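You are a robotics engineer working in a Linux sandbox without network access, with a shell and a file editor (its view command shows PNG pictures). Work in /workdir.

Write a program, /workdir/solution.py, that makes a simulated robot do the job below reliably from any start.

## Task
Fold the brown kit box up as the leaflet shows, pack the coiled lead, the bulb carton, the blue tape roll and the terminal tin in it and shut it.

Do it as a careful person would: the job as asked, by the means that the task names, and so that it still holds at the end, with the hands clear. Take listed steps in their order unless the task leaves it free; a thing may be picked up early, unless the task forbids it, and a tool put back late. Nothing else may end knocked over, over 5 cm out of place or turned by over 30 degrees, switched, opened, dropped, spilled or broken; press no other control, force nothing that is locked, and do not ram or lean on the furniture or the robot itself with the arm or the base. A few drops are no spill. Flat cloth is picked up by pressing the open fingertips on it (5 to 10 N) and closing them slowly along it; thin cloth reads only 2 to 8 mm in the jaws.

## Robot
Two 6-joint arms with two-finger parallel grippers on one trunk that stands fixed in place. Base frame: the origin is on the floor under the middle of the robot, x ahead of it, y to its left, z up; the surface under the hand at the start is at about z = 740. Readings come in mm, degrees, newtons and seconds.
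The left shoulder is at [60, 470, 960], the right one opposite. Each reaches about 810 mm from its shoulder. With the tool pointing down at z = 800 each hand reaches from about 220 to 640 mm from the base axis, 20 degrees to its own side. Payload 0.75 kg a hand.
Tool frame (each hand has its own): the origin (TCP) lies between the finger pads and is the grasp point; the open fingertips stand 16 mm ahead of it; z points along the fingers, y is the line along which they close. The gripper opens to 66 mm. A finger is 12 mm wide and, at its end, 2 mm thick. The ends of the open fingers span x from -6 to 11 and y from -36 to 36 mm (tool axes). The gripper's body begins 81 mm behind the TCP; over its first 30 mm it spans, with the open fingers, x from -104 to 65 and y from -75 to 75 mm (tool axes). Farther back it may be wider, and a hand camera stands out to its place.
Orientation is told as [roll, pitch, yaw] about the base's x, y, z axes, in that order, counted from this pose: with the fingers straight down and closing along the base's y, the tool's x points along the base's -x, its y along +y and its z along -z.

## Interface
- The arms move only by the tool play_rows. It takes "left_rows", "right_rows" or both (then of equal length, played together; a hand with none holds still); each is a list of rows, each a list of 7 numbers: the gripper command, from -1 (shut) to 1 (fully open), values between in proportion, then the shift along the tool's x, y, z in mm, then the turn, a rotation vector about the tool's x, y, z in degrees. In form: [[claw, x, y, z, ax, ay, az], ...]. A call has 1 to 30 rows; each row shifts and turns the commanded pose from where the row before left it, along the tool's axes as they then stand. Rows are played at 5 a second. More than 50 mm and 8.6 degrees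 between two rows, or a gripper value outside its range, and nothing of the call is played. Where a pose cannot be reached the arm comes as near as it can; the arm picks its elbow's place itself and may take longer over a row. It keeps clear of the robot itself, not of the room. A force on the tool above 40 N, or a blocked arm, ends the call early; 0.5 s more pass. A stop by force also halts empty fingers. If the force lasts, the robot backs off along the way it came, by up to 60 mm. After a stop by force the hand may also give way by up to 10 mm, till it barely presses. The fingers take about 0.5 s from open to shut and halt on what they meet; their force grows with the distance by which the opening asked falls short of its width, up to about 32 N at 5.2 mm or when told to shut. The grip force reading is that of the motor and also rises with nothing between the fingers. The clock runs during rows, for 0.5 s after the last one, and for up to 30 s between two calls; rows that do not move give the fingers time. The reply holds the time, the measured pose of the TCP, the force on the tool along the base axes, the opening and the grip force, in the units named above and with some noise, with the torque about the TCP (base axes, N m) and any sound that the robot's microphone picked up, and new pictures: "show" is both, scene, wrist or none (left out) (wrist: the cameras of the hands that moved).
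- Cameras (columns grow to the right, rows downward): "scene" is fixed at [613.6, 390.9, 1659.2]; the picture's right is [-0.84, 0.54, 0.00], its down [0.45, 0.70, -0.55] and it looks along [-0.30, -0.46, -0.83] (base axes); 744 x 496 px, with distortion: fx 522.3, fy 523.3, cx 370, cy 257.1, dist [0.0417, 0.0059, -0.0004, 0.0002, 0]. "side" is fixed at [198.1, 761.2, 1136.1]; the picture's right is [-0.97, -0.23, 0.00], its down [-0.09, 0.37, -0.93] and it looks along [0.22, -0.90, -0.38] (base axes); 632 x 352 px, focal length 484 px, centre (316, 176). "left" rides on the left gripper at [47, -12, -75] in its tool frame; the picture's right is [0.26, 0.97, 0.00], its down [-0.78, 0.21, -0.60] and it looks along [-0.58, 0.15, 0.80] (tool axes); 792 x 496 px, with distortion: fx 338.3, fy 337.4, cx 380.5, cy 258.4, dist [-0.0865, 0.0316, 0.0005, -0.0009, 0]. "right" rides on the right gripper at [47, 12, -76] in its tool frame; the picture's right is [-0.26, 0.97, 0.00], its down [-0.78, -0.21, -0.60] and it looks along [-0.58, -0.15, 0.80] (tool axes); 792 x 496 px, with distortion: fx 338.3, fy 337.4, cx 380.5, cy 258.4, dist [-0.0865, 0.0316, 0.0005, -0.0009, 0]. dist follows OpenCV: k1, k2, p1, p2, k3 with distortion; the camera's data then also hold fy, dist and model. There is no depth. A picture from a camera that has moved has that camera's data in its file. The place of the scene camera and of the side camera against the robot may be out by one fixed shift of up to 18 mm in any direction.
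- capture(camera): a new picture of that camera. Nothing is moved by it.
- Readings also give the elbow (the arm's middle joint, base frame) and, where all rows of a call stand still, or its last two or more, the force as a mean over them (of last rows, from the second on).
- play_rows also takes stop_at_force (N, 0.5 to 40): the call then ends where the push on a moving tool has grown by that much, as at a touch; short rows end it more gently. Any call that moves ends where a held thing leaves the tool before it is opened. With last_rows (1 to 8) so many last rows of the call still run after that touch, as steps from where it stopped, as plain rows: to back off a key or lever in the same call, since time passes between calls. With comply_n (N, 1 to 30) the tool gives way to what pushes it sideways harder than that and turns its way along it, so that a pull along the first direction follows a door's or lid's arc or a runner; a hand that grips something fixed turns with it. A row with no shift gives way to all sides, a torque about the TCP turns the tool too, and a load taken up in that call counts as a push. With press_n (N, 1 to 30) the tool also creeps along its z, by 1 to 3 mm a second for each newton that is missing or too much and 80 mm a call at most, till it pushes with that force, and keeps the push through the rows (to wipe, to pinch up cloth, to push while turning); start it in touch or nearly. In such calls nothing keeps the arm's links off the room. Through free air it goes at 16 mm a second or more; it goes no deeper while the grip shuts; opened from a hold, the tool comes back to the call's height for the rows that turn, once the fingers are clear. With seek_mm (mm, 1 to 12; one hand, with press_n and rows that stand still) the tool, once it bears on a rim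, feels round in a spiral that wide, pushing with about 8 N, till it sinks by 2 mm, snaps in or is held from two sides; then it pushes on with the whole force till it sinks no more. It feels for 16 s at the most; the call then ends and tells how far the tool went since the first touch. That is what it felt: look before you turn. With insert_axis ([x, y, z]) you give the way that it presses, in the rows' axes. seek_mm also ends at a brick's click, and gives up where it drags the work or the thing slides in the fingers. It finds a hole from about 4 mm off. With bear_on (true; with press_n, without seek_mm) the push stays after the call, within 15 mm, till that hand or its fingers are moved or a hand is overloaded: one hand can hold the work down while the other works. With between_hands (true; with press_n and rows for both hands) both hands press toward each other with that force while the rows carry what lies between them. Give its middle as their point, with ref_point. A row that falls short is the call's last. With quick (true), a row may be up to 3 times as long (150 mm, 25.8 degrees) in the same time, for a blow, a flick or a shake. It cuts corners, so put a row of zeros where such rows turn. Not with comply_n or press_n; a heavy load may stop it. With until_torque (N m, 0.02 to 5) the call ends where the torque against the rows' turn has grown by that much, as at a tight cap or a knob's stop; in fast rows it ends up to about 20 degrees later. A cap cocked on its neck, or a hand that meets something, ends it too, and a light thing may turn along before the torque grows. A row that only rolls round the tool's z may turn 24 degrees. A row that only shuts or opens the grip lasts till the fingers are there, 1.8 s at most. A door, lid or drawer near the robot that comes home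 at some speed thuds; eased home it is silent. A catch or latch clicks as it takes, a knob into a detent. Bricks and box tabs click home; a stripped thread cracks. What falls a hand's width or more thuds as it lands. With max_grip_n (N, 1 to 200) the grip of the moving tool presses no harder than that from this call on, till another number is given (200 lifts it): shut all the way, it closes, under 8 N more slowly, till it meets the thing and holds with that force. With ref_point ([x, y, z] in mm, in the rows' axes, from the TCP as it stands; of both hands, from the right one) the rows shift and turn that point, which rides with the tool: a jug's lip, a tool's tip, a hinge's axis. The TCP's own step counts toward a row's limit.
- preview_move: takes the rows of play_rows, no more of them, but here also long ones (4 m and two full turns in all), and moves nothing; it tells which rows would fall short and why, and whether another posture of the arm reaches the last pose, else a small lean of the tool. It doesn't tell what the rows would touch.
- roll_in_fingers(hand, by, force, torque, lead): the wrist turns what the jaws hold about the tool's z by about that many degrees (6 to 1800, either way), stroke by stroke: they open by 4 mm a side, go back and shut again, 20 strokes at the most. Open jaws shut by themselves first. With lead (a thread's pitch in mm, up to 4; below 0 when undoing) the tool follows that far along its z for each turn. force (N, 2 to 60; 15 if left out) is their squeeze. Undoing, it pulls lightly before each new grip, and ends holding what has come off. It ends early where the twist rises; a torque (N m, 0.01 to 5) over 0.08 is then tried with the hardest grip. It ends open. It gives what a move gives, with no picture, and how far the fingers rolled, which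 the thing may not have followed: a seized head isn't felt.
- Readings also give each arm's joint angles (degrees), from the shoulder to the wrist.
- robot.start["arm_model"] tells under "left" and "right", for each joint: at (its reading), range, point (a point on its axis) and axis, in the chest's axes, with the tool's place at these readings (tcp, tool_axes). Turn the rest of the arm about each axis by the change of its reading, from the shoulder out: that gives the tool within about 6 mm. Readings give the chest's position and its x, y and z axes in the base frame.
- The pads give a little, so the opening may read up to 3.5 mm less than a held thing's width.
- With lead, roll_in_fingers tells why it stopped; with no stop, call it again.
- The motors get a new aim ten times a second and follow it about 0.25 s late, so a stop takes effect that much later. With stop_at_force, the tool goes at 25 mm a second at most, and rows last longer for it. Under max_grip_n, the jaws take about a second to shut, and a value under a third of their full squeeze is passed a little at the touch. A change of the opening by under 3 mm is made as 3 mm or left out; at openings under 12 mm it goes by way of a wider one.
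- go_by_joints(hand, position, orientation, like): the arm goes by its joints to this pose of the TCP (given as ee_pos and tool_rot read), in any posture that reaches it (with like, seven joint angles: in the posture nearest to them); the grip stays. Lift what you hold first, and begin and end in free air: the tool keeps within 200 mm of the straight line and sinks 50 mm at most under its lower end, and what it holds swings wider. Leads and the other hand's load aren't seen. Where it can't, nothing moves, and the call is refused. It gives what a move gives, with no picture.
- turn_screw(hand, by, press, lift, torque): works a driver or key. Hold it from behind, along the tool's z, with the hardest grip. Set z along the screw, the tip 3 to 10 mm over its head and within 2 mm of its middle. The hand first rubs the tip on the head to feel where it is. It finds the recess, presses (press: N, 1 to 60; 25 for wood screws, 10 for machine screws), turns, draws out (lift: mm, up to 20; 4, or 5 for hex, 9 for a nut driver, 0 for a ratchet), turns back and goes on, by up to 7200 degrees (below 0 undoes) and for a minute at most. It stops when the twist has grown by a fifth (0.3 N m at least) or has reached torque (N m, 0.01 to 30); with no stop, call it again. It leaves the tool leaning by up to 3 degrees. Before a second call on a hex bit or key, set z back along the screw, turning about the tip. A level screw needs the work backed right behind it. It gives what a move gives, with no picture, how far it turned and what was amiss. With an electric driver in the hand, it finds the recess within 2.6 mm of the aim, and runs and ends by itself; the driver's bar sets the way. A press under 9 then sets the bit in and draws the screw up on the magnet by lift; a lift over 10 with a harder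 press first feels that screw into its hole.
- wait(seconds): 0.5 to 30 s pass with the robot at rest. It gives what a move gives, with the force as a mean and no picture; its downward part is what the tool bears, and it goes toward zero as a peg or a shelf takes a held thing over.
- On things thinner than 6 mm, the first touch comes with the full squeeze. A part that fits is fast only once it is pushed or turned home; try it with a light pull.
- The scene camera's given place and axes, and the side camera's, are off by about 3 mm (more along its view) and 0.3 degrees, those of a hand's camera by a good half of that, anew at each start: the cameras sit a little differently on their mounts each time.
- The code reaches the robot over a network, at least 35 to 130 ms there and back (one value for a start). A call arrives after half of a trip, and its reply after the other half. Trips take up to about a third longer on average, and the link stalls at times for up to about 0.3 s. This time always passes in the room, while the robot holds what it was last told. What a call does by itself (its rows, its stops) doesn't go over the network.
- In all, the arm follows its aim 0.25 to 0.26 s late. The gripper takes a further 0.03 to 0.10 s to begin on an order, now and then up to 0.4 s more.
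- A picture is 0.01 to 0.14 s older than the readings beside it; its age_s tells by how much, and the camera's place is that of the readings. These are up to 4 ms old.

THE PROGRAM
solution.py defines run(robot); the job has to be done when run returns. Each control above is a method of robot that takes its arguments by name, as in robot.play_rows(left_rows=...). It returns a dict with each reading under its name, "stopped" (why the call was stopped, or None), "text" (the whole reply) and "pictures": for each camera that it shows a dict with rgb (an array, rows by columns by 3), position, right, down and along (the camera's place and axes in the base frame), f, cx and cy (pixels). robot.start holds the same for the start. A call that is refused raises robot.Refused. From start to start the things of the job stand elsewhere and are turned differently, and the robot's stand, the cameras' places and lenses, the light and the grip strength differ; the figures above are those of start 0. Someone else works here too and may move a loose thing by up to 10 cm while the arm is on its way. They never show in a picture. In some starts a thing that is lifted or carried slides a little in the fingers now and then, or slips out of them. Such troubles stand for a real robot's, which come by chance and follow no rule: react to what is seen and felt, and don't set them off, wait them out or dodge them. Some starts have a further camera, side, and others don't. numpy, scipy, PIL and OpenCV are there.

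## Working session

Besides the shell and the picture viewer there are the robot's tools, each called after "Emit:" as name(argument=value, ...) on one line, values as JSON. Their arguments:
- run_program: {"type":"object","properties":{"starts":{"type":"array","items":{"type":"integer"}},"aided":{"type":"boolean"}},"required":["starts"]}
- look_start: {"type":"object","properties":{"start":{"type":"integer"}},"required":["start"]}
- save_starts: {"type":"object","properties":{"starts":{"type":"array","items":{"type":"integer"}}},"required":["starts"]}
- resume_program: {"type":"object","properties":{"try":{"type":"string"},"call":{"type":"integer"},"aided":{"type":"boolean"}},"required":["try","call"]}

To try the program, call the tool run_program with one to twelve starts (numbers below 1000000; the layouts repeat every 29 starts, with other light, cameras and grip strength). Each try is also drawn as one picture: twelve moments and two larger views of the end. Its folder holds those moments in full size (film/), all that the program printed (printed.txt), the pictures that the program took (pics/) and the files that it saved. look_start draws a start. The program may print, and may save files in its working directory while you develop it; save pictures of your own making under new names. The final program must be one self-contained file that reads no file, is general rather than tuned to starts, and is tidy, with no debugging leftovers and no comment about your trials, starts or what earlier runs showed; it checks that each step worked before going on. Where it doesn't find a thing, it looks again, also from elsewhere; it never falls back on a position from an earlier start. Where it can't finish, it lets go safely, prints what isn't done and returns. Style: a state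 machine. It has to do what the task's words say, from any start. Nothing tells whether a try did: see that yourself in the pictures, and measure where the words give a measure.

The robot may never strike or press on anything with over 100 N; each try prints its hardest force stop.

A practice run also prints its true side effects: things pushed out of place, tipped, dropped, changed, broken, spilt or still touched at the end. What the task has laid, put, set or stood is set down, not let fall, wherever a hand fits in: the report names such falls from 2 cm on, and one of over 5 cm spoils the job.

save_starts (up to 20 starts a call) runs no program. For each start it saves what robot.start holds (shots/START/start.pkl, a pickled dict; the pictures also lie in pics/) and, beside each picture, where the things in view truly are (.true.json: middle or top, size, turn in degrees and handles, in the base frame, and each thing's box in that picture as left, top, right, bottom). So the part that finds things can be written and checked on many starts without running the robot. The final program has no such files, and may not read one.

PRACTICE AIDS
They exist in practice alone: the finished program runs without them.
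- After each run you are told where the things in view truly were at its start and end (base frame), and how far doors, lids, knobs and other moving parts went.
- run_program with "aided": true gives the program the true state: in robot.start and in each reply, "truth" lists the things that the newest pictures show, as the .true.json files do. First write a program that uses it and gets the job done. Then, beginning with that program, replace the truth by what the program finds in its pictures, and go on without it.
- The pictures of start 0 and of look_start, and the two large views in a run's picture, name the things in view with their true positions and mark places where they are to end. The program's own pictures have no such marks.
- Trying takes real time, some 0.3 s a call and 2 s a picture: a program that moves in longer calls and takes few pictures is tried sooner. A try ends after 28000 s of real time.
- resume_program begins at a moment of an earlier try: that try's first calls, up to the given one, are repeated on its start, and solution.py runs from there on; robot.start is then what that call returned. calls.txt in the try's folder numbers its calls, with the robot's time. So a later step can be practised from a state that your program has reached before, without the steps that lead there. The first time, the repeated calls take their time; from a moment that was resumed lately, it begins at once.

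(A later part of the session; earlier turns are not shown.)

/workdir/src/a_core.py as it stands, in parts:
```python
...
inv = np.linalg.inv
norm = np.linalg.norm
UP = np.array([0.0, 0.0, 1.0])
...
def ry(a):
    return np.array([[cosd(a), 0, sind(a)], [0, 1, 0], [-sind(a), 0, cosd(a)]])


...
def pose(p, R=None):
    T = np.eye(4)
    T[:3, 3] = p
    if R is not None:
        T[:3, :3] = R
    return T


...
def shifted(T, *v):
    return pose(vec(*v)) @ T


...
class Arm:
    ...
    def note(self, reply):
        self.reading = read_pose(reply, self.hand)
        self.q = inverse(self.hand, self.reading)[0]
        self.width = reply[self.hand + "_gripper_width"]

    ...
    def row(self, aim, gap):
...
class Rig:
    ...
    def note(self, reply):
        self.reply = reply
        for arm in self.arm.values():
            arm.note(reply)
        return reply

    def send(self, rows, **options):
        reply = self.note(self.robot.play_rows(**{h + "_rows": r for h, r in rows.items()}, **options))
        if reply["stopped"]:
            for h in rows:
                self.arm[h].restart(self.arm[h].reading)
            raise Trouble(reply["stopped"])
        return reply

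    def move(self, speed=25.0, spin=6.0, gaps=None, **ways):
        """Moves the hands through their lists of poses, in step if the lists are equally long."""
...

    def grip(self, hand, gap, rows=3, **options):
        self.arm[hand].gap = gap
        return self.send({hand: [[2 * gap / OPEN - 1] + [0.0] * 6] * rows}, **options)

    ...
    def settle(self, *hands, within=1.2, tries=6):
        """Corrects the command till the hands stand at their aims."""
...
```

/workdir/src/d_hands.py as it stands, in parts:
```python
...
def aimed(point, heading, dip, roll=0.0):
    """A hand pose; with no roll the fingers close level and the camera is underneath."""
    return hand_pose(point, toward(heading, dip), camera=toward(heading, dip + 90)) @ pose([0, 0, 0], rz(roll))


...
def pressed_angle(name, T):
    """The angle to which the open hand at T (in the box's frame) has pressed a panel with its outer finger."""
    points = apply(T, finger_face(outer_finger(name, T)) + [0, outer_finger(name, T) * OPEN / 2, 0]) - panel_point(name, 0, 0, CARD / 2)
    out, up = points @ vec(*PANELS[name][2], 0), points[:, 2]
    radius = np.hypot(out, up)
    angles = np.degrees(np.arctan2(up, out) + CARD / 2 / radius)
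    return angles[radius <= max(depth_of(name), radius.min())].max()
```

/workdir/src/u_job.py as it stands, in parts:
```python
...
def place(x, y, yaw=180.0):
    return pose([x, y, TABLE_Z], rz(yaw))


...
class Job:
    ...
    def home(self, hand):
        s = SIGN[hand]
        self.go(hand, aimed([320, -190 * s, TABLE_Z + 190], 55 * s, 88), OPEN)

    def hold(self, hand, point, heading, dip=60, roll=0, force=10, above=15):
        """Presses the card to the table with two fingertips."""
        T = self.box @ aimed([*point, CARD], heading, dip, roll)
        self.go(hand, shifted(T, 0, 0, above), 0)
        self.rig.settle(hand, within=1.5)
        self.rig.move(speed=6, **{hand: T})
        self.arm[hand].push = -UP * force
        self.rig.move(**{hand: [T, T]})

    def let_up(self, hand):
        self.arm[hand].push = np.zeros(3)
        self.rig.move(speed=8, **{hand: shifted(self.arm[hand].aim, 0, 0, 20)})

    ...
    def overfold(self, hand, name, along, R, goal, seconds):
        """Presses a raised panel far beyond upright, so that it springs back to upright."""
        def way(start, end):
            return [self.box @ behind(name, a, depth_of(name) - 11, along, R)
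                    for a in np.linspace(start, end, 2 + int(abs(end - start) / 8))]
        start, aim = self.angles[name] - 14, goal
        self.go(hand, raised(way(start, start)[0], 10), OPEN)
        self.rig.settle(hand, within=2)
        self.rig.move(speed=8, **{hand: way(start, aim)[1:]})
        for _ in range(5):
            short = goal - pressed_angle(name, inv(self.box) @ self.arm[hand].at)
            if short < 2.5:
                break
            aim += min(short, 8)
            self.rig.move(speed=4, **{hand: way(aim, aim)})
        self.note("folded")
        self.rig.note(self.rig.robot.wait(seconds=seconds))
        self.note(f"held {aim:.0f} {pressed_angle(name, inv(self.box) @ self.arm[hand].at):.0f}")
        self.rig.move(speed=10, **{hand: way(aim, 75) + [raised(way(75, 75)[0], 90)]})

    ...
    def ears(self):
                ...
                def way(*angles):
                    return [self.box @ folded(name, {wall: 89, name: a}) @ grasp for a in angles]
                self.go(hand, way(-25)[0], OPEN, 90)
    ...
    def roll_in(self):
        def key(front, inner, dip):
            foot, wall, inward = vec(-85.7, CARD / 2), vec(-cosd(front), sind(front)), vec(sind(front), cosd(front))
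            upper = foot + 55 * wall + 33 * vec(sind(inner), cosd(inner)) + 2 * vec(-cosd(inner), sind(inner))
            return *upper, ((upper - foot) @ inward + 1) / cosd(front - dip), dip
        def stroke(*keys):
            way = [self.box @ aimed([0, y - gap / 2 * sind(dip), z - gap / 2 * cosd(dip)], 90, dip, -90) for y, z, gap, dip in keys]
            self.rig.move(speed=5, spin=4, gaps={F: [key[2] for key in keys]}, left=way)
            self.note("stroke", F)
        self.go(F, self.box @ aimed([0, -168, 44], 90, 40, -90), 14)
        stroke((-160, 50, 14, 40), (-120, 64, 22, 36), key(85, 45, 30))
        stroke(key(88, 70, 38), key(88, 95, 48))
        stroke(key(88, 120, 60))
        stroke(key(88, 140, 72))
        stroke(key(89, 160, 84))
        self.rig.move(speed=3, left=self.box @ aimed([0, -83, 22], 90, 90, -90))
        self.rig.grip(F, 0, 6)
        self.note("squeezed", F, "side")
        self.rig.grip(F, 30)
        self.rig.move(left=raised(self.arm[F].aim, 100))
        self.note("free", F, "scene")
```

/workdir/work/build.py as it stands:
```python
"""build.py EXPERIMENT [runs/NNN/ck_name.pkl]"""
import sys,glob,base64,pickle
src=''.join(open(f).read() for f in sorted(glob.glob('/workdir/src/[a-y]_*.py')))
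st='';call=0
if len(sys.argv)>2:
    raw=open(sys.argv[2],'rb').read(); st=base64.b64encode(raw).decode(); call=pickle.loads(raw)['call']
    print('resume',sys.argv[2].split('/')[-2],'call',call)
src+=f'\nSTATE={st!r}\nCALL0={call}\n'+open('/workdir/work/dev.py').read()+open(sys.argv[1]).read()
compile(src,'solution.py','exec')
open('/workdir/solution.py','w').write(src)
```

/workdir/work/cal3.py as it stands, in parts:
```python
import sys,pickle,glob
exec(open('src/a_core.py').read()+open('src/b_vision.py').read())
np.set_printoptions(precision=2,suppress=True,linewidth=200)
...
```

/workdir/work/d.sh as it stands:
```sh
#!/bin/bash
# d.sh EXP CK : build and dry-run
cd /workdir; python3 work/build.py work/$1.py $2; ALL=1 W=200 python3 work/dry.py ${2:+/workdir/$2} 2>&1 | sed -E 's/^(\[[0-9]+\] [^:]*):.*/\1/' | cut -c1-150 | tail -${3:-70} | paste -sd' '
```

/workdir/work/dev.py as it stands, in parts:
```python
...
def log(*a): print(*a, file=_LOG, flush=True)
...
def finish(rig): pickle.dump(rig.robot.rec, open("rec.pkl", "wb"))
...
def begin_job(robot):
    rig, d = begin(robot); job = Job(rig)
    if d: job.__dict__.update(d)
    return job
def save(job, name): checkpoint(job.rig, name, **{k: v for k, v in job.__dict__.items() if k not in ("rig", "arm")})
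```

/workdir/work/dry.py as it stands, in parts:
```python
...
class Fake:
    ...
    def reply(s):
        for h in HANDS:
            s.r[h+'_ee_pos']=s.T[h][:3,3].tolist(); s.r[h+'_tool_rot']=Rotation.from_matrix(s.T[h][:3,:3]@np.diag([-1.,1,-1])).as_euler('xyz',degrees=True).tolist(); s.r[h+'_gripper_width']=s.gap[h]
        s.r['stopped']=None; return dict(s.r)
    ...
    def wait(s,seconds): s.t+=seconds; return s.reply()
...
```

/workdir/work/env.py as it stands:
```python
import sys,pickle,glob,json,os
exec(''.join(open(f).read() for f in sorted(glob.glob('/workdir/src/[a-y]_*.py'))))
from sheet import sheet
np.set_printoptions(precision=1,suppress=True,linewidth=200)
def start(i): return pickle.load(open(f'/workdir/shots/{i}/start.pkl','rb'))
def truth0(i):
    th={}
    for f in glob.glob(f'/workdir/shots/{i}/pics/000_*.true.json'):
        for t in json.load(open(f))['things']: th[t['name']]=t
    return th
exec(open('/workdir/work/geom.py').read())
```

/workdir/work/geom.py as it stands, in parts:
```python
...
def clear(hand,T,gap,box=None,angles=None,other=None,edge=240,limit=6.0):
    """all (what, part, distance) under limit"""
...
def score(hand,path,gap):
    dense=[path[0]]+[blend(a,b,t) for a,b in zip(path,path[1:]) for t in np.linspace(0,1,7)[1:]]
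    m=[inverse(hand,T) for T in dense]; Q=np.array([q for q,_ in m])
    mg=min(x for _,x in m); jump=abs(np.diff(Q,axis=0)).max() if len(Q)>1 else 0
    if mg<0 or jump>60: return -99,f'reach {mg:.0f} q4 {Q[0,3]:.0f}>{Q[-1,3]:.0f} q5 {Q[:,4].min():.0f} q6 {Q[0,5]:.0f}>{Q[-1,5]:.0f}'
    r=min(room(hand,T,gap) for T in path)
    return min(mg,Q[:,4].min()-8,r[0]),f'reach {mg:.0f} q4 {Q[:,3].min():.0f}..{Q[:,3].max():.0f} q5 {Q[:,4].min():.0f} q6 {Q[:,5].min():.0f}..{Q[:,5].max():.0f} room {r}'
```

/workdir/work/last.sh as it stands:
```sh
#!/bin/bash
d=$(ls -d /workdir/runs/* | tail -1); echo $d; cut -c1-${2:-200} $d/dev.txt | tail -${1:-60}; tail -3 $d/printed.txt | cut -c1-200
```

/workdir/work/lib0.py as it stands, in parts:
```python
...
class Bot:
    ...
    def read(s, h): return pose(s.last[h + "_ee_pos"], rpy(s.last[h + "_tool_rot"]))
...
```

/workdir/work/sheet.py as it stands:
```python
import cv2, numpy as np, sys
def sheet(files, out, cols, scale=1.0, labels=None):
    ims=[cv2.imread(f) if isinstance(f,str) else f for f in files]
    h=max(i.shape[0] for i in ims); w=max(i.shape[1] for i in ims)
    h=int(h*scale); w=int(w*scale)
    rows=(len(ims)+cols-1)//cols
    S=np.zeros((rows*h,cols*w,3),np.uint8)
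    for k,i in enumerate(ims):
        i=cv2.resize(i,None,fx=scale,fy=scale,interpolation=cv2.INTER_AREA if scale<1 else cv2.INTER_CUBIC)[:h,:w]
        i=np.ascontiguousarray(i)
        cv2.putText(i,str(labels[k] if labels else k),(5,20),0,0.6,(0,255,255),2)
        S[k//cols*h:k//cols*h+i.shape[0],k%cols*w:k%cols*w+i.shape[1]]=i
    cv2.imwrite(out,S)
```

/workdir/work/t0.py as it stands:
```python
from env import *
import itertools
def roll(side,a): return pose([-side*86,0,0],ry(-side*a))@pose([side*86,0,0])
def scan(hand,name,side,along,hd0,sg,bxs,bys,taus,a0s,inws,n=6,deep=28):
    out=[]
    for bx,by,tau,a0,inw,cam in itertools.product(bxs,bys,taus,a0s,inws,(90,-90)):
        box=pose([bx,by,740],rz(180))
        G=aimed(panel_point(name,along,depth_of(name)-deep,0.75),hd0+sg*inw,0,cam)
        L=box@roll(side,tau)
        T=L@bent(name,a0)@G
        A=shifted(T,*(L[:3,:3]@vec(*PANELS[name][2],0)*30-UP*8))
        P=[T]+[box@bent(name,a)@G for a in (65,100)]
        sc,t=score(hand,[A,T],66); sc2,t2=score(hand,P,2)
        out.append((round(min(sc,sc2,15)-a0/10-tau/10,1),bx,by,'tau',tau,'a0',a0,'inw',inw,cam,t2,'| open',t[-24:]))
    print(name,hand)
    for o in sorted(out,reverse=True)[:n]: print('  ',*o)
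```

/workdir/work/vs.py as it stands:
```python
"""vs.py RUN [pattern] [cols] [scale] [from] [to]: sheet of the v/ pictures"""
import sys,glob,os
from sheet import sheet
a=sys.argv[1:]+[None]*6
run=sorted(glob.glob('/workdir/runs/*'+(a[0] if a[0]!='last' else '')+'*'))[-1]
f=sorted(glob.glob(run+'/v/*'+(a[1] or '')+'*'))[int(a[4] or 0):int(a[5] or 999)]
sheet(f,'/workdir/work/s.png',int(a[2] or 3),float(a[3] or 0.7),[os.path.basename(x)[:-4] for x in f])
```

```bash
cd /workdir; work/last.sh 200 | awk '/  L at/ && !f {next} /CHECKPOINT front/ {f=1} {print}' | cut -c1-130; cd work; python3 vs.py last "" 4 0.45 10
```

```text
/workdir/runs/029_start5
[131] folded: box [384.0, 5.0, 741.0] 180.0 tilt 0 | LS=147 RS=46 LFE=-27 LBE=-27 IW=37
[132] held 195 146: box [384.0, 5.0, 741.0] 180.0 tilt 0 | LS=147 RS=46 LFE=-28 LBE=-28 IW=37
[140] folded: box [385.0, 4.0, 741.0] 180.0 tilt 0 | LS=88 RS=155 LFE=-13 RFE=-50 LBE=-13 RBE=-50 IW=37
[141] held 169 161: box [386.0, 3.0, 741.0] -180.0 tilt 0 | LS=88 RS=160 LFE=-13 RFE=-70 LBE=-13 RBE=-73 IW=37
[147] look: box [385.0, 3.0, 741.0] 180.0 tilt 0 | LS=88? RS=95? LFE=-13 RFE=-40 LBE=-13? RBE=-41 IW=37
CHECKPOINT sides 147
[159] pinched: box [386.0, 4.0, 741.0] 180.0 tilt 0 | LS=87 RS=95 LFE=-26 RFE=-40? LBE=-13 RBE=-41 IW=37
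[162] folded: box [387.0, 4.0, 741.0] 180.0 tilt 0 | LS=90 RS=95 LFE=142 RFE=-40? LBE=-13 RBE=-41 IW=37
[166] free: box [387.0, 5.0, 741.0] 180.0 tilt 0 | LS=88 RS=95 LFE=80 RFE=-40? LBE=-13 RBE=-41 IW=37
[171] pinched: box [386.0, 4.0, 742.0] -179.0 tilt 0 | LS=88 RS=89 LFE=80 RFE=-24 LBE=-13 RBE=-41 IW=37
[174] folded: box [387.0, 5.0, 742.0] -180.0 tilt 0 | LS=88 RS=87 LFE=80 RFE=141 LBE=-13 RBE=-41 IW=37
[178] free: box [387.0, 5.0, 741.0] -180.0 tilt 0 | LS=88 RS=88 LFE=80 RFE=81 LBE=-13 RBE=-41 IW=37
[183] look: box [385.0, 3.0, 741.0] -180.0 tilt 0 | LS=88? RS=88? LFE=80 RFE=81 LBE=-13? RBE=-41 IW=37
[197] pinched: box [386.0, 1.0, 741.0] 180.0 tilt 0 | LS=89 RS=88 LFE=80 RFE=81 LBE=-24 RBE=-41? IW=37
[200] folded: box [386.0, 1.0, 741.0] 180.0 tilt 0 | LS=88 RS=88 LFE=80 RFE=81 LBE=139 RBE=-41? IW=37
[204] free: box [385.0, 0.0, 741.0] 179.0 tilt 0 | LS=88 RS=88 LFE=80 RFE=81 LBE=79 RBE=-41? IW=37
[208] pinched: box [385.0, 0.0, 741.0] 179.0 tilt 0 | LS=88 RS=88 LFE=80 RFE=81 LBE=79? RBE=-24 IW=37
[211] folded: box [386.0, 0.0, 741.0] 179.0 tilt 0 | LS=88 RS=88 LFE=80 RFE=81 LBE=79 RBE=140 IW=37
[215] free: box [386.0, 0.0, 741.0] 179.0 tilt 0 | LS=88 RS=89 LFE=80 RFE=81 LBE=79 RBE=80 IW=37
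[220] look: box [385.0, 1.0, 741.0] 180.0 tilt 0 | LS=88? RS=89? LFE=80 RFE=81 LBE=79 RBE=80 IW=37
CHECKPOINT ears 220
[236] pinched: box [386.0, 3.0, 741.0] 180.0 tilt 0 | LS=88 RS=89 LFE=80 RFE=81 LBE=79 RBE=80 FW=2 WT=3 IW=42
[239] up: box [386.0, 3.0, 741.0] 180.0 tilt 0 | LS=83 RS=85 LFE=89 RFE=89 LBE=79 RBE=80 FW=84 IW=24
[244] free: box [385.0, 4.0, 741.0] -180.0 tilt 0 | LS=83 RS=85 LFE=83 RFE=83 LBE=79 RBE=80 FW=45 IW=34
CHECKPOINT front 244
[248] stroke: box [385.0, 4.0, 741.0] -180.0 tilt 0 | LS=82 RS=85 LFE=89 RFE=89 LBE=79 RBE=80 FW=86 WT=3 IW=44
       L at [ -5.2 -83.4  63.6] miss [-5.2 -3.9  2.2] w 43.5 R at [-1.4 23.3  3.6] miss [-1.4 -2.7  2.1] w 0.0
[250] stroke: box [385.0, 4.0, 741.0] -180.0 tilt 0 | LS=82 RS=85 LFE=91 RFE=91 LBE=79 RBE=80 FW=90 WT=11 IW=78
       L at [ -5.5 -73.4  45.7] miss [-5.5 -2.3  5.7] w 43.0 R at [-1.4 23.3  3.6] miss [-1.4 -2.7  2.1] w 0.0
[252] stroke: box [385.0, 3.0, 741.0] -180.0 tilt 0 | LS=83 RS=85 LFE=91 RFE=92 LBE=79 RBE=80 FW=90 WT=11 IW=105
       L at [ -7.3 -75.1  38.8] miss [-7.3 -2.3  6.3] w 33.0 R at [-1.4 23.4  3.5] miss [-1.4 -2.6  2. ] w 0.0
[254] stroke: box [385.0, 3.0, 741.0] 180.0 tilt 0 | LS=84 RS=85 LFE=90 RFE=90 LBE=79 RBE=80 FW=90 WT=16 IW=114
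       L at [ -7.2 -77.2  37. ] miss [-7.2 -1.   8.9] w 25.5 R at [-1.5 23.4  3.5] miss [-1.5 -2.6  2. ] w 0.0
[256] stroke: box [385.0, 3.0, 741.0] 180.0 tilt 0 | LS=85 RS=86 LFE=90 RFE=90 LBE=79 RBE=80 FW=90 WT=27 IW=118
       L at [ -7.1 -79.5  35.1] miss [-7.1  0.8 10.4] w 19.8 R at [-1.5 23.4  3.5] miss [-1.5 -2.6  2. ] w 0.0
[260] squeezed: box [385.0, 3.0, 741.0] 180.0 tilt 0 | LS=88 RS=88 LFE=90 RFE=90 LBE=79 RBE=80 FW=90 WT=56 IW=123
       L at [ -7.5 -85.6  30.8] miss [-7.5 -2.6  8.8] w 6.5 R at [-1.5 23.5  3.5] miss [-1.5 -2.5  2. ] w 0.0
[264] free: box [385.0, 3.0, 741.0] 180.0 tilt 0 | LS=88 RS=88 LFE=86? RFE=86 LBE=79 RBE=80 FW=52 WT=27 IW=71
       L at [ -1.6 -84.9 102.1] miss [-1.6 -1.9  2.1] w 29.5 R at [-1.4 23.4  3.6] miss [-1.4 -2.6  2.1] w 0.0
CHECKPOINT rolled 264
```

View /workdir/work/s.png

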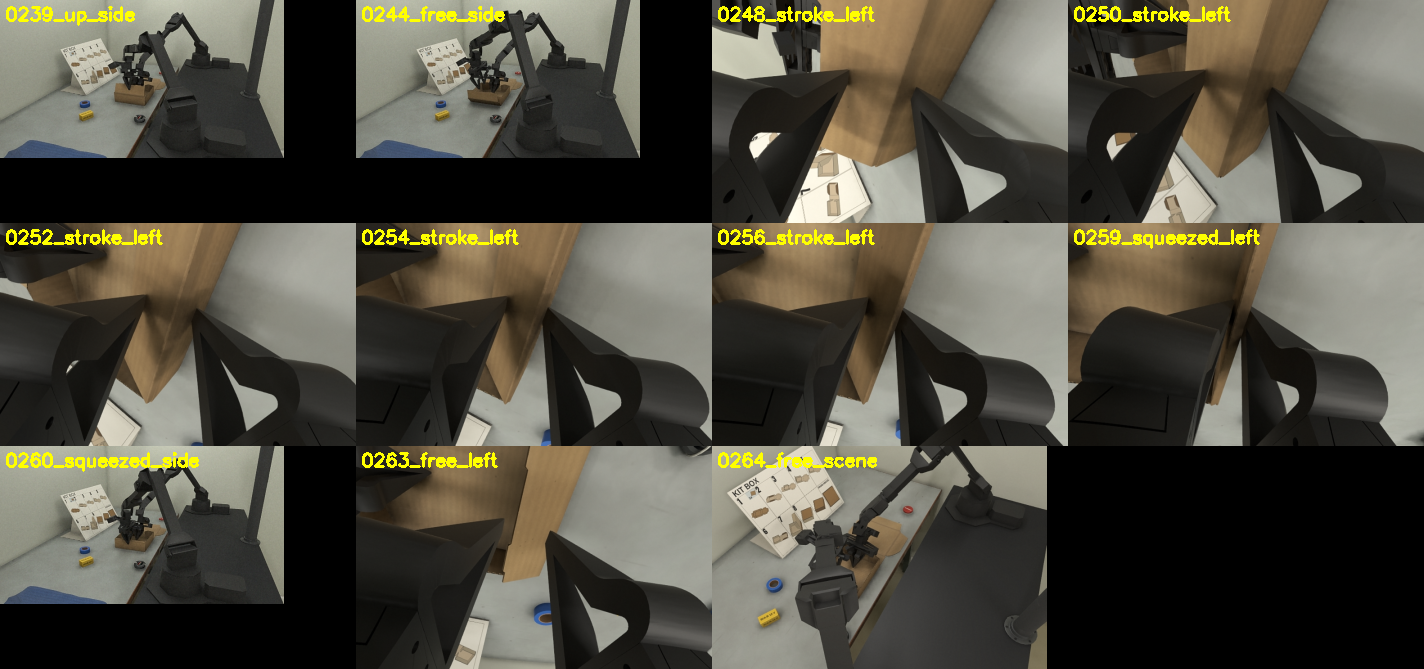

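```bash
cd /workdir/work; cat > t.py <<'E'
from t0 import *
box=place(385,0)
ang={("side",1):88,("side",-1):88,**{("ear",s,t):(80 if t>0 else 90) for s in (1,-1) for t in (1,-1)}}
out=[]
for fx in (-40,-25):
  P=box@aimed([fx,-83,26],90,90,-90)
  print(fx,score('left',[box@aimed([fx,-168,44],90,40,-90),box@aimed([fx,-80,55],90,30,-90),box@aimed([fx,-75,35],90,60,-90),P],30))
  for x,hd,dip,roll in itertools.product((40,55),(-90,-75,-105),(32,40),(0,90,-90,180)):
    T=box@aimed([x,-98,53],hd,dip,roll)
    sc,t=score('right',[T],0)
    if sc<5: continue
    c=[(d,w,k) for w,k,d in clear('right',T,0,box,ang,limit=30) if not(k[0]=='f' and w in (('ear',1,-1),'front'))]
    c+=[(d,w,k) for w,k,d in clear('right',T,0,other=('left',P,8),limit=30) if w!='table']
    m=min(c+[(30,'','')],key=lambda v:v[0]); out.append((round(float(min(m[0],sc))),fx,x,hd,dip,roll,str(m[1:]),t))
for o in sorted(out,reverse=True)[:12]: print(*o)
E
python3 t.py
```

```text
-40 (np.float64(21.30670166175625), "reach 21 q4 0..93 q5 37 q6 -47..46 room (34, 'rail~table')")
-25 (np.float64(23.323917234769404), "reach 23 q4 0..96 q5 35 q6 -50..48 room (34, 'rail~table')")
5 -40 55 -90 40 180 ('other.rail', 'rail') reach 23 q4 81..81 q5 26 q6 76..76 room (40, 'dummy~table')
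5 -40 55 -90 40 0 ('other.rail', 'rail') reach 23 q4 79..79 q5 26 q6 -101..-101 room (62, 'cam~table')
5 -40 55 -90 32 0 ('other.rail', 'rail') reach 23 q4 103..103 q5 30 q6 -126..-126 room (47, 'cam~table')
4 -40 55 -75 32 -90 ('other.rail', 'cam') reach 19 q4 83..83 q5 44 q6 153..153 room (36, 'rail~table')
2 -25 40 -90 32 -90 ('other.cam', 'f-1') reach 22 q4 101..101 q5 31 q6 146..146 room (36, 'rail~table')
2 -40 40 -90 32 -90 ('other.cam', 'f-1') reach 22 q4 101..101 q5 31 q6 146..146 room (36, 'rail~table')
1 -25 40 -75 32 -90 ('other.cam', 'f-1') reach 17 q4 81..81 q5 45 q6 156..156 room (36, 'rail~table')
0 -25 55 -75 32 -90 ('other.cam', 'f-1') reach 19 q4 83..83 q5 44 q6 153..153 room (36, 'rail~table')
0 -25 55 -90 32 -90 (('side', 1), 'rail') reach 23 q4 105..105 q5 30 q6 142..142 room (36, 'rail~table')
0 -40 55 -90 40 -90 (('side', 1), 'rail') reach 8 q4 81..81 q5 25 q6 167..167 room (42, 'dummy~plat')
0 -40 55 -90 32 -90 (('side', 1), 'rail') reach 23 q4 105..105 q5 30 q6 142..142 room (36, 'rail~table')
0 -40 40 -75 32 -90 ('other.cam', 'f-1') reach 17 q4 81..81 q5 45 q6 156..156 room (36, 'rail~table')
```

```bash
cd /workdir/work; cat > t.py <<'E'
from t0 import *
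box=place(385,0)
ang={("side",1):88,("side",-1):88,**{("ear",s,t):(80 if t>0 else 90) for s in (1,-1) for t in (1,-1)}}
out=[]
for fx,lean,x in ((-35,-12,50),(-35,-20,45),(30,12,-50),(30,20,-45),(20,25,-45)):
  P=box@pose([fx,-83,26],ry(lean))@aimed([0,0,0],90,90,-90)
  print(fx,lean,score('left',[box@aimed([fx,-168,44],90,40,-90),box@aimed([fx,-80,55],90,30,-90),box@aimed([fx,-75,35],90,60,-90),P],30))
  for hd,dip,roll in itertools.product((-90,-75,-105),(32,42),(0,90,-90,180)):
    T=box@aimed([x,-98,53],hd,dip,roll)
    sc,t=score('right',[T],0)
    if sc<5: continue
    c=[(d,w,k) for w,k,d in clear('right',T,0,box,ang,limit=30) if not(k[0]=='f' and w in (('ear',1,-1),('ear',-1,-1),'front'))]
    c+=[(d,w,k) for w,k,d in clear('right',T,0,other=('left',P,8),limit=30) if w!='table']
    m=min(c+[(30,'','')],key=lambda v:v[0]); out.append((round(float(min(m[0],sc))),fx,lean,x,hd,dip,roll,str(m[1:]),t))
for o in sorted(out,reverse=True)[:12]: print(*o)
E
python3 t.py
```

```text
-35 -12 (np.float64(14.398696394873724), "reach 14 q4 8..94 q5 36 q6 -48..41 room (34, 'rail~table')")
-35 -20 (np.float64(7.278755454441907), "reach 7 q4 13..94 q5 36 q6 -48..40 room (34, 'rail~table')")
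30 12 (np.float64(20.87090054130687), "reach 26 q4 -14..106 q5 29 q6 -59..66 room (34, 'rail~table')")
30 20 (np.float64(18.534054860404424), "reach 24 q4 -27..106 q5 27 q6 -59..79 room (34, 'rail~table')")
20 25 (np.float64(17.433808839861342), "reach 22 q4 -35..104 q5 25 q6 -57..87 room (34, 'rail~table')")
16 -35 -20 45 -90 32 0 (('side', 1), 'f+1') reach 23 q4 101..101 q5 30 q6 -123..-123 room (47, 'cam~table')
14 -35 -20 45 -90 42 180 (('ear', 1, 1), 'dummy') reach 23 q4 72..72 q5 26 q6 85..85 room (45, 'dummy~table')
12 -35 -12 50 -90 42 180 ('other.rail', 'rail') reach 23 q4 73..73 q5 26 q6 84..84 room (45, 'dummy~table')
12 -35 -12 50 -90 32 0 ('other.rail', 'rail') reach 23 q4 102..102 q5 30 q6 -124..-124 room (47, 'cam~table')
9 -35 -20 45 -75 32 -90 ('other.f-1', 'cam') reach 18 q4 82..82 q5 44 q6 155..155 room (36, 'rail~table')
9 -35 -20 45 -90 32 -90 (('side', 1), 'rail') reach 23 q4 103..103 q5 30 q6 145..145 room (36, 'rail~table')
6 -35 -12 50 -75 32 -90 ('other.rail', 'cam') reach 18 q4 82..82 q5 44 q6 154..154 room (36, 'rail~table')
6 -35 -12 50 -90 42 0 ('other.cam', 'rail') reach 23 q4 70..70 q5 26 q6 -93..-93 room (66, 'cam~table')
6 -35 -20 45 -90 42 0 ('other.cam', 'rail') reach 24 q4 69..69 q5 27 q6 -92..-92 room (66, 'cam~table')
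4 -35 -12 50 -90 32 -90 (('side', 1), 'rail') reach 23 q4 104..104 q5 30 q6 143..143 room (36, 'rail~table')
2 20 25 -45 -90 32 90 ('other.dummy', 'rail') reach 13 q4 79..79 q5 37 q6 -14..-14 room (36, 'rail~table')
0 30 20 -45 -90 42 180 ('other.rail', 'rail') reach 13 q4 56..56 q5 37 q6 98..98 room (45, 'dummy~table')
```

```bash
cd /workdir; python3 - <<'E'
s=open('src/u_job.py').read()
s=s.replace("aimed([0, y - gap / 2","aimed([-32, y - gap / 2").replace("aimed([0, -168, 44]","aimed([-32, -168, 44]")
i=s.index("        self.rig.move(speed=3, left=self.box @ aimed([0, -83, 22]")
s=s[:i]+'''        self.rig.move(speed=3, spin=3, left=self.box @ pose([-32, -83, 24], ry(-12)) @ aimed([0, 0, 0], 90, 90, -90))
        self.rig.grip(F, 0, 6)
        self.note("squeezed")
        self.let_up(B)
        press = self.box @ aimed([50, -98, 53], -90, 42, 180)
        self.rig.move(right=[shifted(self.arm[B].aim, 0, 0, 50), self.box @ aimed([50, -20, 80], -90, 42, 180), shifted(press, 0, 0, 15)])
        self.rig.settle(B, within=2)
        self.rig.move(speed=4, right=press)
        self.note("over", F, "side")

    def click(self):
        press = self.arm[B].aim
        self.rig.grip(F, 0, 6, max_grip_n=9)
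        for force in (8, 14, 20, 25):
            self.arm[B].push = -UP * force
            self.rig.move(right=[press] * 4)
            self.note(f"press {force}"); log(self.rig.reply["right_contact_force"], self.rig.reply["left_finger_force"], self.rig.reply["text"][:100])
        self.rig.grip(F, 0, 6, max_grip_n=200)
        self.note("tight")
        self.let_up(B)
        self.rig.move(right=self.box @ aimed([50, 20, 110], -90, 42, 180))
        self.home(B)
        self.rig.grip(F, 30)
        self.home(F)
        self.note("free", F, "scene")
'''
s=s.replace("wall: 89","wall: 88")
i=s.index("        for _ in range(5):\n            short = goal"); j=s.index('        self.note("folded")\n        self.rig.note')
s=s[:i]+'''        for _ in range(8):
            if pressed_angle(name, inv(self.box) @ self.arm[hand].at) > goal - 4:
                break
            self.rig.settle(hand, tries=1)
'''+s[j:]
s=s.replace("        self.rig.move(speed=10, **{hand: way(aim, 75)","        self.arm[hand].trim[:] = 0\n        self.rig.move(speed=10, **{hand: way(aim, 75)")
open('src/u_job.py','w').write(s)
E
cat > work/e17.py <<'E'
def run(robot):
    job = begin_job(robot)
    try:
        job.roll_in(); save(job, "over")
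        job.click(); save(job, "rolled")
    except Trouble as e: log("TROUBLE", e)
    finish(job.rig)
E
work/d.sh e17 runs/029_start5/ck_front.pkl
```

```text
resume 029_start5 call 244
[248] stroke [250] stroke [252] stroke [254] stroke [256] stroke [258] squeezed    DRY {'r.rail~other.rail': 6.9, 'r.f+1~other.cam': 7.2}    DRY {'r.f+1~other.cam': 9.8, 'r.rail~other.rail': 7.5}    DRY {'r.f+1~other.cam': 8.3, 'r.rail~other.rail': 6.8}    DRY {'r.f+1~other.cam': 9.8, 'r.rail~other.rail': 7.5}    DRY {'r.f+1~other.cam': 8.3, 'r.rail~other.rail': 6.7}    DRY {'r.f+1~other.cam': 9.9, 'r.rail~other.rail': 7.6}    DRY {'r.f+1~other.cam': 8.3, 'r.rail~other.rail': 6.7}    DRY {'r.f+1~other.cam': 5.3, 'r.rail~other.rail': 3.7} [269] over CHECKPOINT over 269    DRY {'l.rail~other.rail': 4.4, 'l.cam~other.f+1': 6.3}    DRY {'r.f+1~other.cam': 8.0, 'r.rail~other.rail': 5.8} [271] press 8 [1.2, -0.6, 13.6] 0.0 time_s: 470.9 left_ee_pos: [393.6, 129.8, 871.3] left_tool_rot: [-2.7, 4.1, -2.2] left_contact_force    DRY {'r.rail~other.rail': 7.7} [272] press 14 [1.2, -0.6, 13.6] 0.0 time_s: 470.9 left_ee_pos: [393.6, 129.8, 871.3] left_tool_rot: [-2.7, 4.1, -2.2] left_contact_force    DRY {'r.rail~other.rail': 9.7} [273] press 20 [1.2, -0.6, 13.6] 0.0 time_s: 470.9 left_ee_pos: [393.6, 129.8, 871.3] left_tool_rot: [-2.7, 4.1, -2.2] left_contact_force [274] press 25 [1.2, -0.6, 13.6] 0.0 time_s: 470.9 left_ee_pos: [393.6, 129.8, 871.3] left_tool_rot: [-2.7, 4.1, -2.2] left_contact_force [275] tight  Traceback (most recent call last):   File "/workdir/work/dry.py", line 31, in <module>     try: G['run'](Fake(st))          ~~~~~~~~^^^^^^^^^^   File "solution.py", line 866, in run     job.click(); save(job, "rolled")     ~~~~~~~~~^^   File "solution.py", line 786, in click     self.let_up(B)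     ~~~~~~~~~~~^^^   File "solution.py", line 608, in let_up     self.rig.move(speed=8, **{hand: shifted(self.arm[hand].aim, 0, 0, 20)})     ~~~~~~~~~~~~~^^^^^^^^^^^^^^^^^^^^^^^^^^^^^^^^^^^^^^^^^^^^^^^^^^^^^^^^^^   File "solution.py", line 237, in move     self.send({h: r[i:i + 30] for h, r in rows.items()})     ~~~~~~~~~^^^^^^^^^^^^^^^^^^^^^^^^^^^^^^^^^^^^^^^^^^^   File "solution.py", line 214, in send     reply = self.note(self.robot.play_rows(**{h + "_rows": r for h, r in rows.items()}, **options))                       ~~~~~~~~~~~~~~~~~~~~^^^^^^^^^^^^^^^^^^^^^^^^^^^^^^^^^^^^^^^^^^^^^^^^^^^^^^^^   File "solution.py", line 813, in f     r = getattr(s.robot, k)(**kw); s.n += 1; s.see(r)   File "/workdir/work/dry.py", line 17, in play_rows     r=kw[h+'_rows'][i]; assert norm(r[1:4])<50 and norm(r[4:])<8.6,r                                ^^^^^^^^^^^^^^^^^^^^^^^^^^^^^^^^^^^ AssertionError: [-1.0, 70.03438515817001, 11.458208599422257, -39.006580827001926, -2.0195688342072797, 7.606657871798425, 0.9530986230354426]
```

Emit:
resume_program(try="029_start5", call=244, aided=true)

```text
start 5: the program crashed; ended at 510 s after 29 calls; force stops 0; side effects: kit box front is still touched; kit box roll is still touched; kit box inner is still touched; picture: runs/030_start5/film.png
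truly, at the start (base frame, mm): brown kit box middle [413.0, 9.0, 741.0], turned 179.0 degrees; coiled lead middle [277.0, 240.0, 750.0], turned 178.0 degrees; brown kit box inside top [413.0, 8.0, 742.0], turned 179.0 degrees; bulb carton middle [526.0, 295.0, 754.0], turned -119.0 degrees; blue tape roll middle [604.0, 184.0, 749.0], turned 116.0 degrees; terminal tin middle [328.0, -432.0, 750.0], turned 172.0 degrees; brown kit box right back ear middle [299.0, -101.0, 741.0], turned to 0.0 degrees (shut 90.0, open 0.0); brown kit box back wall middle [411.0, -103.0, 741.0], turned to -0.0 degrees (shut 90.0, open 0.0); brown kit box inner wall middle [416.0, 179.0, 741.0], turned to -0.0 degrees (shut 90.0, open 0.0); brown kit box right side middle [300.0, 11.0, 741.0], turned to -0.0 degrees (shut 90.0, open 0.0); brown kit box right lid wing middle [306.0, -212.0, 741.0], turned to 0.0 degrees (shut 90.0, open 0.0); brown kit box wall top middle [415.0, 150.0, 741.0], turned to -0.0 degrees (shut 90.0, open 0.0); brown kit box lid middle [409.0, -210.0, 741.0], turned to 0.0 degrees (shut 90.0, open 0.0); brown kit box front wall middle [415.0, 121.0, 741.0], turned to -0.0 degrees (shut 90.0, open 0.0); brown kit box left front ear middle [527.0, 119.0, 741.0], turned to -0.0 degrees (shut 90.0, open 0.0); brown kit box left back ear middle [524.0, -104.0, 741.0], turned to 0.0 degrees (shut 90.0, open 0.0)
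truly, at the end (base frame, mm): brown kit box middle [385.0, 4.0, 742.0], turned 179.0 degrees; coiled lead middle [277.0, 240.0, 750.0], turned 178.0 degrees; bulb carton middle [526.0, 295.0, 754.0], turned -119.0 degrees; blue tape roll middle [604.0, 184.0, 749.0], turned 116.0 degrees; terminal tin middle [328.0, -432.0, 750.0], turned 172.0 degrees; brown kit box wall top middle [387.0, 86.0, 795.0], turned to 63.5 degrees (shut 90.0, open 0.0); brown kit box inner wall middle [387.0, 84.0, 770.0], turned to 116.4 degrees (shut 90.0, open 0.0); brown kit box front wall middle [387.0, 89.0, 768.0], turned to 90.3 degrees (shut 90.0, open 0.0); brown kit box left side middle [472.0, 2.0, 768.0], turned to 88.3 degrees (shut 90.0, open 0.0); brown kit box right side middle [298.0, 5.0, 768.0], turned to 88.3 degrees (shut 90.0, open 0.0); brown kit box right back ear middle [325.0, -83.0, 769.0], turned to 79.8 degrees (shut 90.0, open 0.0); brown kit box left back ear middle [443.0, -85.0, 769.0], turned to 79.4 degrees (shut 90.0, open 0.0); brown kit box back wall middle [384.0, -108.0, 742.0], turned to -0.5 degrees (shut 90.0, open 0.0); brown kit box lid middle [382.0, -216.0, 742.0], turned to -0.0 degrees (shut 90.0, open 0.0); brown kit box right lid wing middle [279.0, -218.0, 742.0], turned to 0.1 degrees (shut 90.0, open 0.0); brown kit box left lid wing middle [485.0, -221.0, 742.0], turned to 1.1 degrees (shut 90.0, open 0.0)
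truly, parts that move: brown kit box right back ear turns from 90 (shut) to 0 (open) degrees: 0 at the start, -73.1 to 140.1 on the way, 79.8 at the end; brown kit box back wall turns from 90 (shut) to 0 (open) degrees: -0 at the start, -1.5 to 0.7 on the way, -0.5 at the end; brown kit box inner wall turns from 90 (shut) to 0 (open) degrees: -0 at the start, -0 to 123.8 on the way, 116.4 at the end; brown kit box right side turns from 90 (shut) to 0 (open) degrees: -0 at the start, -0 to 160.1 on the way, 88.3 at the end; brown kit box right lid wing turns from 90 (shut) to 0 (open) degrees: 0 at the start, 0 to 0.1 on the way, 0.1 at the end; brown kit box wall top turns from 90 (shut) to 0 (open) degrees: -0 at the start, -0.2 to 63.5 on the way, 63.5 at the end; brown kit box lid turns from 90 (shut) to 0 (open) degrees: 0 at the start, -0.3 to 0 on the way, -0 at the end; brown kit box front wall turns from 90 (shut) to 0 (open) degrees: -0 at the start, -0 to 90.6 on the way, 90.3 at the end
Traceback (most recent call last):
  File "solution.py", line 866, in run
    job.click(); save(job, "rolled")
    ~~~~~~~~~^^
  File "solution.py", line 786, in click
    self.let_up(B)
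    ~~~~~~~~~~~^^^
  File "solution.py", line 608, in let_up
    self.rig.move(speed=8, **{hand: shifted(self.arm[hand].aim, 0, 0, 20)})
    ~~~~~~~~~~~~~^^^^^^^^^^^^^^^^^^^^^^^^^^^^^^^^^^^^^^^^^^^^^^^^^^^^^^^^^^
  File "solution.py", line 237, in move
    self.send({h: r[i:i + 30] for h, r in rows.items()})
    ~~~~~~~~~^^^^^^^^^^^^^^^^^^^^^^^^^^^^^^^^^^^^^^^^^^^
  File "solution.py", line 214, in send
    reply = self.note(self.robot.play_rows(**{h + "_rows": r for h, r in rows.items()}, **options))
                      ~~~~~~~~~~~~~~~~~~~~^^^^^^^^^^^^^^^^^^^^^^^^^^^^^^^^^^^^^^^^^^^^^^^^^^^^^^^^
  File "solution.py", line 813, in f
    r = getattr(s.robot, k)(**kw); s.n += 1; s.see(r)
Refused: row 1 steps farther than a row can; nothing moved
```

```bash
cd /workdir; work/last.sh 200 | cut -c1-130; cd work; python3 vs.py last "" 4 0.45 5
```

```text
/workdir/runs/030_start5
[248] stroke: box [385.0, 4.0, 741.0] -180.0 tilt 0 | LS=82 RS=85 LFE=89 RFE=89 LBE=79 RBE=80 FW=86 WT=3 IW=44
       L at [-36.2 -84.8  62.5] miss [-4.2 -5.3  1.1] w 43.5 R at [-1.5 23.2  3.6] miss [-1.5 -2.8  2.1] w 0.0
[250] stroke: box [385.0, 4.0, 741.0] -180.0 tilt 0 | LS=82 RS=85 LFE=91 RFE=92 LBE=79 RBE=80 FW=91 WT=11 IW=76
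       L at [-36.8 -72.8  46.1] miss [-4.8 -1.8  6.1] w 45.0 R at [-1.5 23.2  3.6] miss [-1.5 -2.8  2.1] w 0.0
[252] stroke: box [385.0, 3.0, 741.0] 180.0 tilt 0 | LS=83 RS=85 LFE=91 RFE=92 LBE=79 RBE=80 FW=91 WT=11 IW=104
       L at [-39.  -75.5  39.8] miss [-7.  -2.7  7.4] w 31.8 R at [-1.6 23.3  3.5] miss [-1.6 -2.7  2. ] w 0.0
[254] stroke: box [385.0, 3.0, 741.0] 180.0 tilt 0 | LS=84 RS=85 LFE=90 RFE=90 LBE=79 RBE=80 FW=90 WT=16 IW=115
       L at [-38.3 -77.   37.1] miss [-6.3 -0.8  9.1] w 25.8 R at [-1.6 23.3  3.5] miss [-1.6 -2.7  2. ] w 0.0
[256] stroke: box [386.0, 3.0, 741.0] 180.0 tilt 0 | LS=86 RS=86 LFE=90 RFE=90 LBE=79 RBE=80 FW=90 WT=28 IW=118
       L at [-38.2 -79.6  35. ] miss [-6.2  0.7 10.3] w 19.5 R at [-1.6 23.4  3.5] miss [-1.6 -2.6  2. ] w 0.0
[258] squeezed: box [386.0, 3.0, 741.0] 180.0 tilt 0 | LS=88 RS=88 LFE=90 RFE=90 LBE=79 RBE=80 FW=90 WT=56 IW=124
       L at [-38.1 -85.5  30.1] miss [-6.1 -2.5  6.1] w 6.5 R at [-1.7 23.5  3.5] miss [-1.7 -2.5  2. ] w 0.0
[266] over: box [385.0, 3.0, 742.0] 179.0 tilt 1 | LS=88 RS=88 LFE=90 RFE=90 LBE=79 RBE=80 FW=90 WT=58 IW=122
       L at [-38.5 -85.7  30.1] miss [-6.5 -2.7  6.1] w 6.5 R at [  50.7 -100.1   57. ] miss [ 0.7 -2.1  4. ] w 0.0
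CHECKPOINT over 266
[268] press 8: box [385.0, 4.0, 743.0] 179.0 tilt 1 | LS=88 RS=88 LFE=90 RFE=90 LBE=79 RBE=80 FW=90 WT=58 IW=121
       L at [-38.7 -85.9  29.8] miss [-6.7 -2.9  5.8] w 6.5 R at [  50.3 -100.9   56.8] miss [ 0.3 -2.9  3.8] w 0.0
[-1.7, -2.7, 15.2] 23.0 time_s: 503.2
left_ee_pos: [431.0, 85.8, 784.8]
left_tool_rot: [-0.3, 10.9, -1.7]
left_contact_force
[269] press 14: box [385.0, 4.0, 742.0] 179.0 tilt 1 | LS=88 RS=88 LFE=90 RFE=90 LBE=79 RBE=80 FW=90 WT=58 IW=121
       L at [-38.7 -85.6  29.7] miss [-6.7 -2.6  5.7] w 6.5 R at [  50.4 -100.4   56.6] miss [ 0.4 -2.4  3.6] w 0.0
[-2.1, -1.3, 20.9] 21.8 time_s: 504.7
left_ee_pos: [431.0, 85.5, 784.7]
left_tool_rot: [-0.3, 10.9, -1.6]
left_contact_force
[270] press 20: box [385.0, 4.0, 742.0] 179.0 tilt 1 | LS=88 RS=88 LFE=90 RFE=90 LBE=79 RBE=80 FW=90 WT=59 IW=121
       L at [-38.8 -85.6  29.6] miss [-6.8 -2.6  5.6] w 6.5 R at [  50.3 -100.5   56.5] miss [ 0.3 -2.5  3.5] w 0.0
[-0.7, 0.1, 28.4] 22.4 time_s: 506.1
left_ee_pos: [431.1, 85.5, 784.6]
left_tool_rot: [-0.3, 10.9, -1.6]
left_contact_force
[271] press 25: box [385.0, 4.0, 742.0] 179.0 tilt 0 | LS=88 RS=88 LFE=90 RFE=90 LBE=79 RBE=80 FW=90 WT=61 IW=118
       L at [-38.7 -85.5  29.4] miss [-6.7 -2.5  5.4] w 6.8 R at [  50.6 -100.3   56.4] miss [ 0.6 -2.3  3.4] w 0.0
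[-0.9, -1.1, 32.2] 22.5 time_s: 507.5
left_ee_pos: [431.0, 85.4, 784.4]
left_tool_rot: [-0.3, 10.9, -1.6]
left_contact_force
[272] tight: box [385.0, 4.0, 742.0] 179.0 tilt 0 | LS=88 RS=88 LFE=90 RFE=90 LBE=79 RBE=80 FW=90 WT=63 IW=116
       L at [-38.7 -85.4  29.3] miss [-6.7 -2.4  5.3] w 6.8 R at [  50.6 -100.2   56.3] miss [ 0.6 -2.2  3.3] w 0.0
Refused: row 1 steps farther than a row can; nothing moved
```

View /workdir/work/s.png

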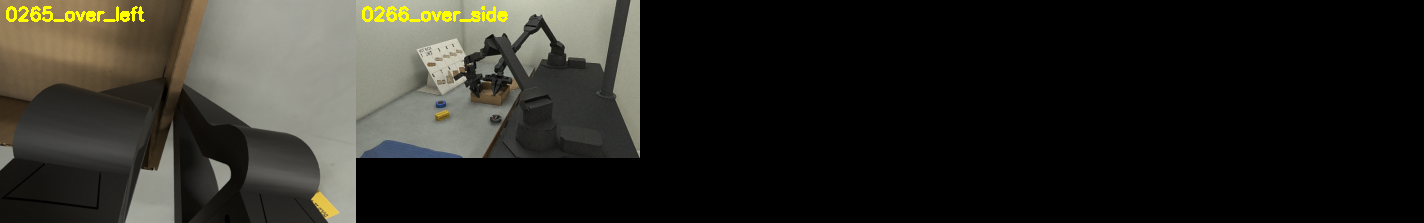

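```bash
cd /workdir; python3 - <<'E'
s=open('src/a_core.py').read()
s=s.replace('''    def grip(self, hand''','''    def bear(self, hand, force):
        """Has the hand exert this force where it stands, building it up or easing it gently."""
        arm, rows = self.arm[hand], []
        for arm.push in np.linspace(arm.push, force, 2 + int(norm(force - arm.push) / 3))[1:]:
            rows.append(arm.row(arm.aim, arm.gap))
        self.send({hand: rows})

    def grip(self, hand''')
open('src/a_core.py','w').write(s)
s=open('src/u_job.py').read()
s=s.replace('''        self.arm[hand].push = -UP * force
        self.rig.move(**{hand: [T, T]})
''','''        self.rig.bear(hand, -UP * force)
''').replace('''        self.arm[hand].push = np.zeros(3)
        self.rig.move(speed=8, **{hand: shifted''','''        self.rig.bear(hand, 0 * UP)
        self.rig.move(speed=8, **{hand: shifted''')
i=s.index("    def click(self)")
s=s[:i]+'''    def click(self):
        self.rig.move(speed=5, right=shifted(self.arm[B].aim, 0, 0, 15))
        press = self.box @ aimed([50, -100, 58], -90, 17, 0)
        self.rig.move(right=[self.box @ aimed([50, 20, 130], -90, 42, 180), self.box @ aimed([50, 40, 150], -90, 42, 90), self.box @ aimed([50, 20, 130], -90, 30, 0), self.box @ aimed([50, -40, 75], -90, 17, 0), shifted(press, 0, 0, 10)])
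        self.rig.settle(B, within=2)
        self.rig.grip(F, 13, 4)
        self.note("loose")
        self.rig.grip(F, 0, 8, max_grip_n=6)
        self.note("light"); log(self.rig.reply["left_finger_force"])
        self.rig.move(speed=4, right=press)
        for force in (0, 8, 14, 20, 25):
            self.rig.bear(B, -UP * force)
            self.rig.note(self.rig.robot.wait(seconds=1))
            self.note(f"press {force}"); log(self.rig.reply["right_contact_force"], self.rig.reply["left_finger_force"])
        self.rig.grip(F, 0, 6, max_grip_n=200)
        self.note("tight", F)
        self.let_up(B)
        self.rig.move(right=self.box @ aimed([50, 20, 110], -90, 30, 0))
        self.home(B)
        self.rig.grip(F, 30)
        self.home(F)
        self.note("free", F, "scene")
'''
open('src/u_job.py','w').write(s)
E
cat > work/e17.py <<'E'
def run(robot):
    job = begin_job(robot)
    try:
        job.click(); save(job, "rolled")
    except Trouble as e: log("TROUBLE", e)
    finish(job.rig)
E
work/d.sh e17 runs/030_start5/ck_over.pkl | cut -c1-1500
```

```text
resume 030_start5 call 266
[271] loose [272] light 22.3 [275] press 0 [-5.1, -8.7, 9.3] 22.3 [277] press 8 [-5.1, -8.7, 9.3] 22.3    DRY {'r.cam~table': -0.5} [279] press 14 [-5.1, -8.7, 9.3] 22.3    DRY {'r.cam~table': -11.1} [281] press 20 [-5.1, -8.7, 9.3] 22.3    DRY {'r.cam~table': -19.8} [283] press 25 [-5.1, -8.7, 9.3] 22.3 [285] tight    DRY {'r.cam~table': -10.2} [295] free CHECKPOINT rolled 295 
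```

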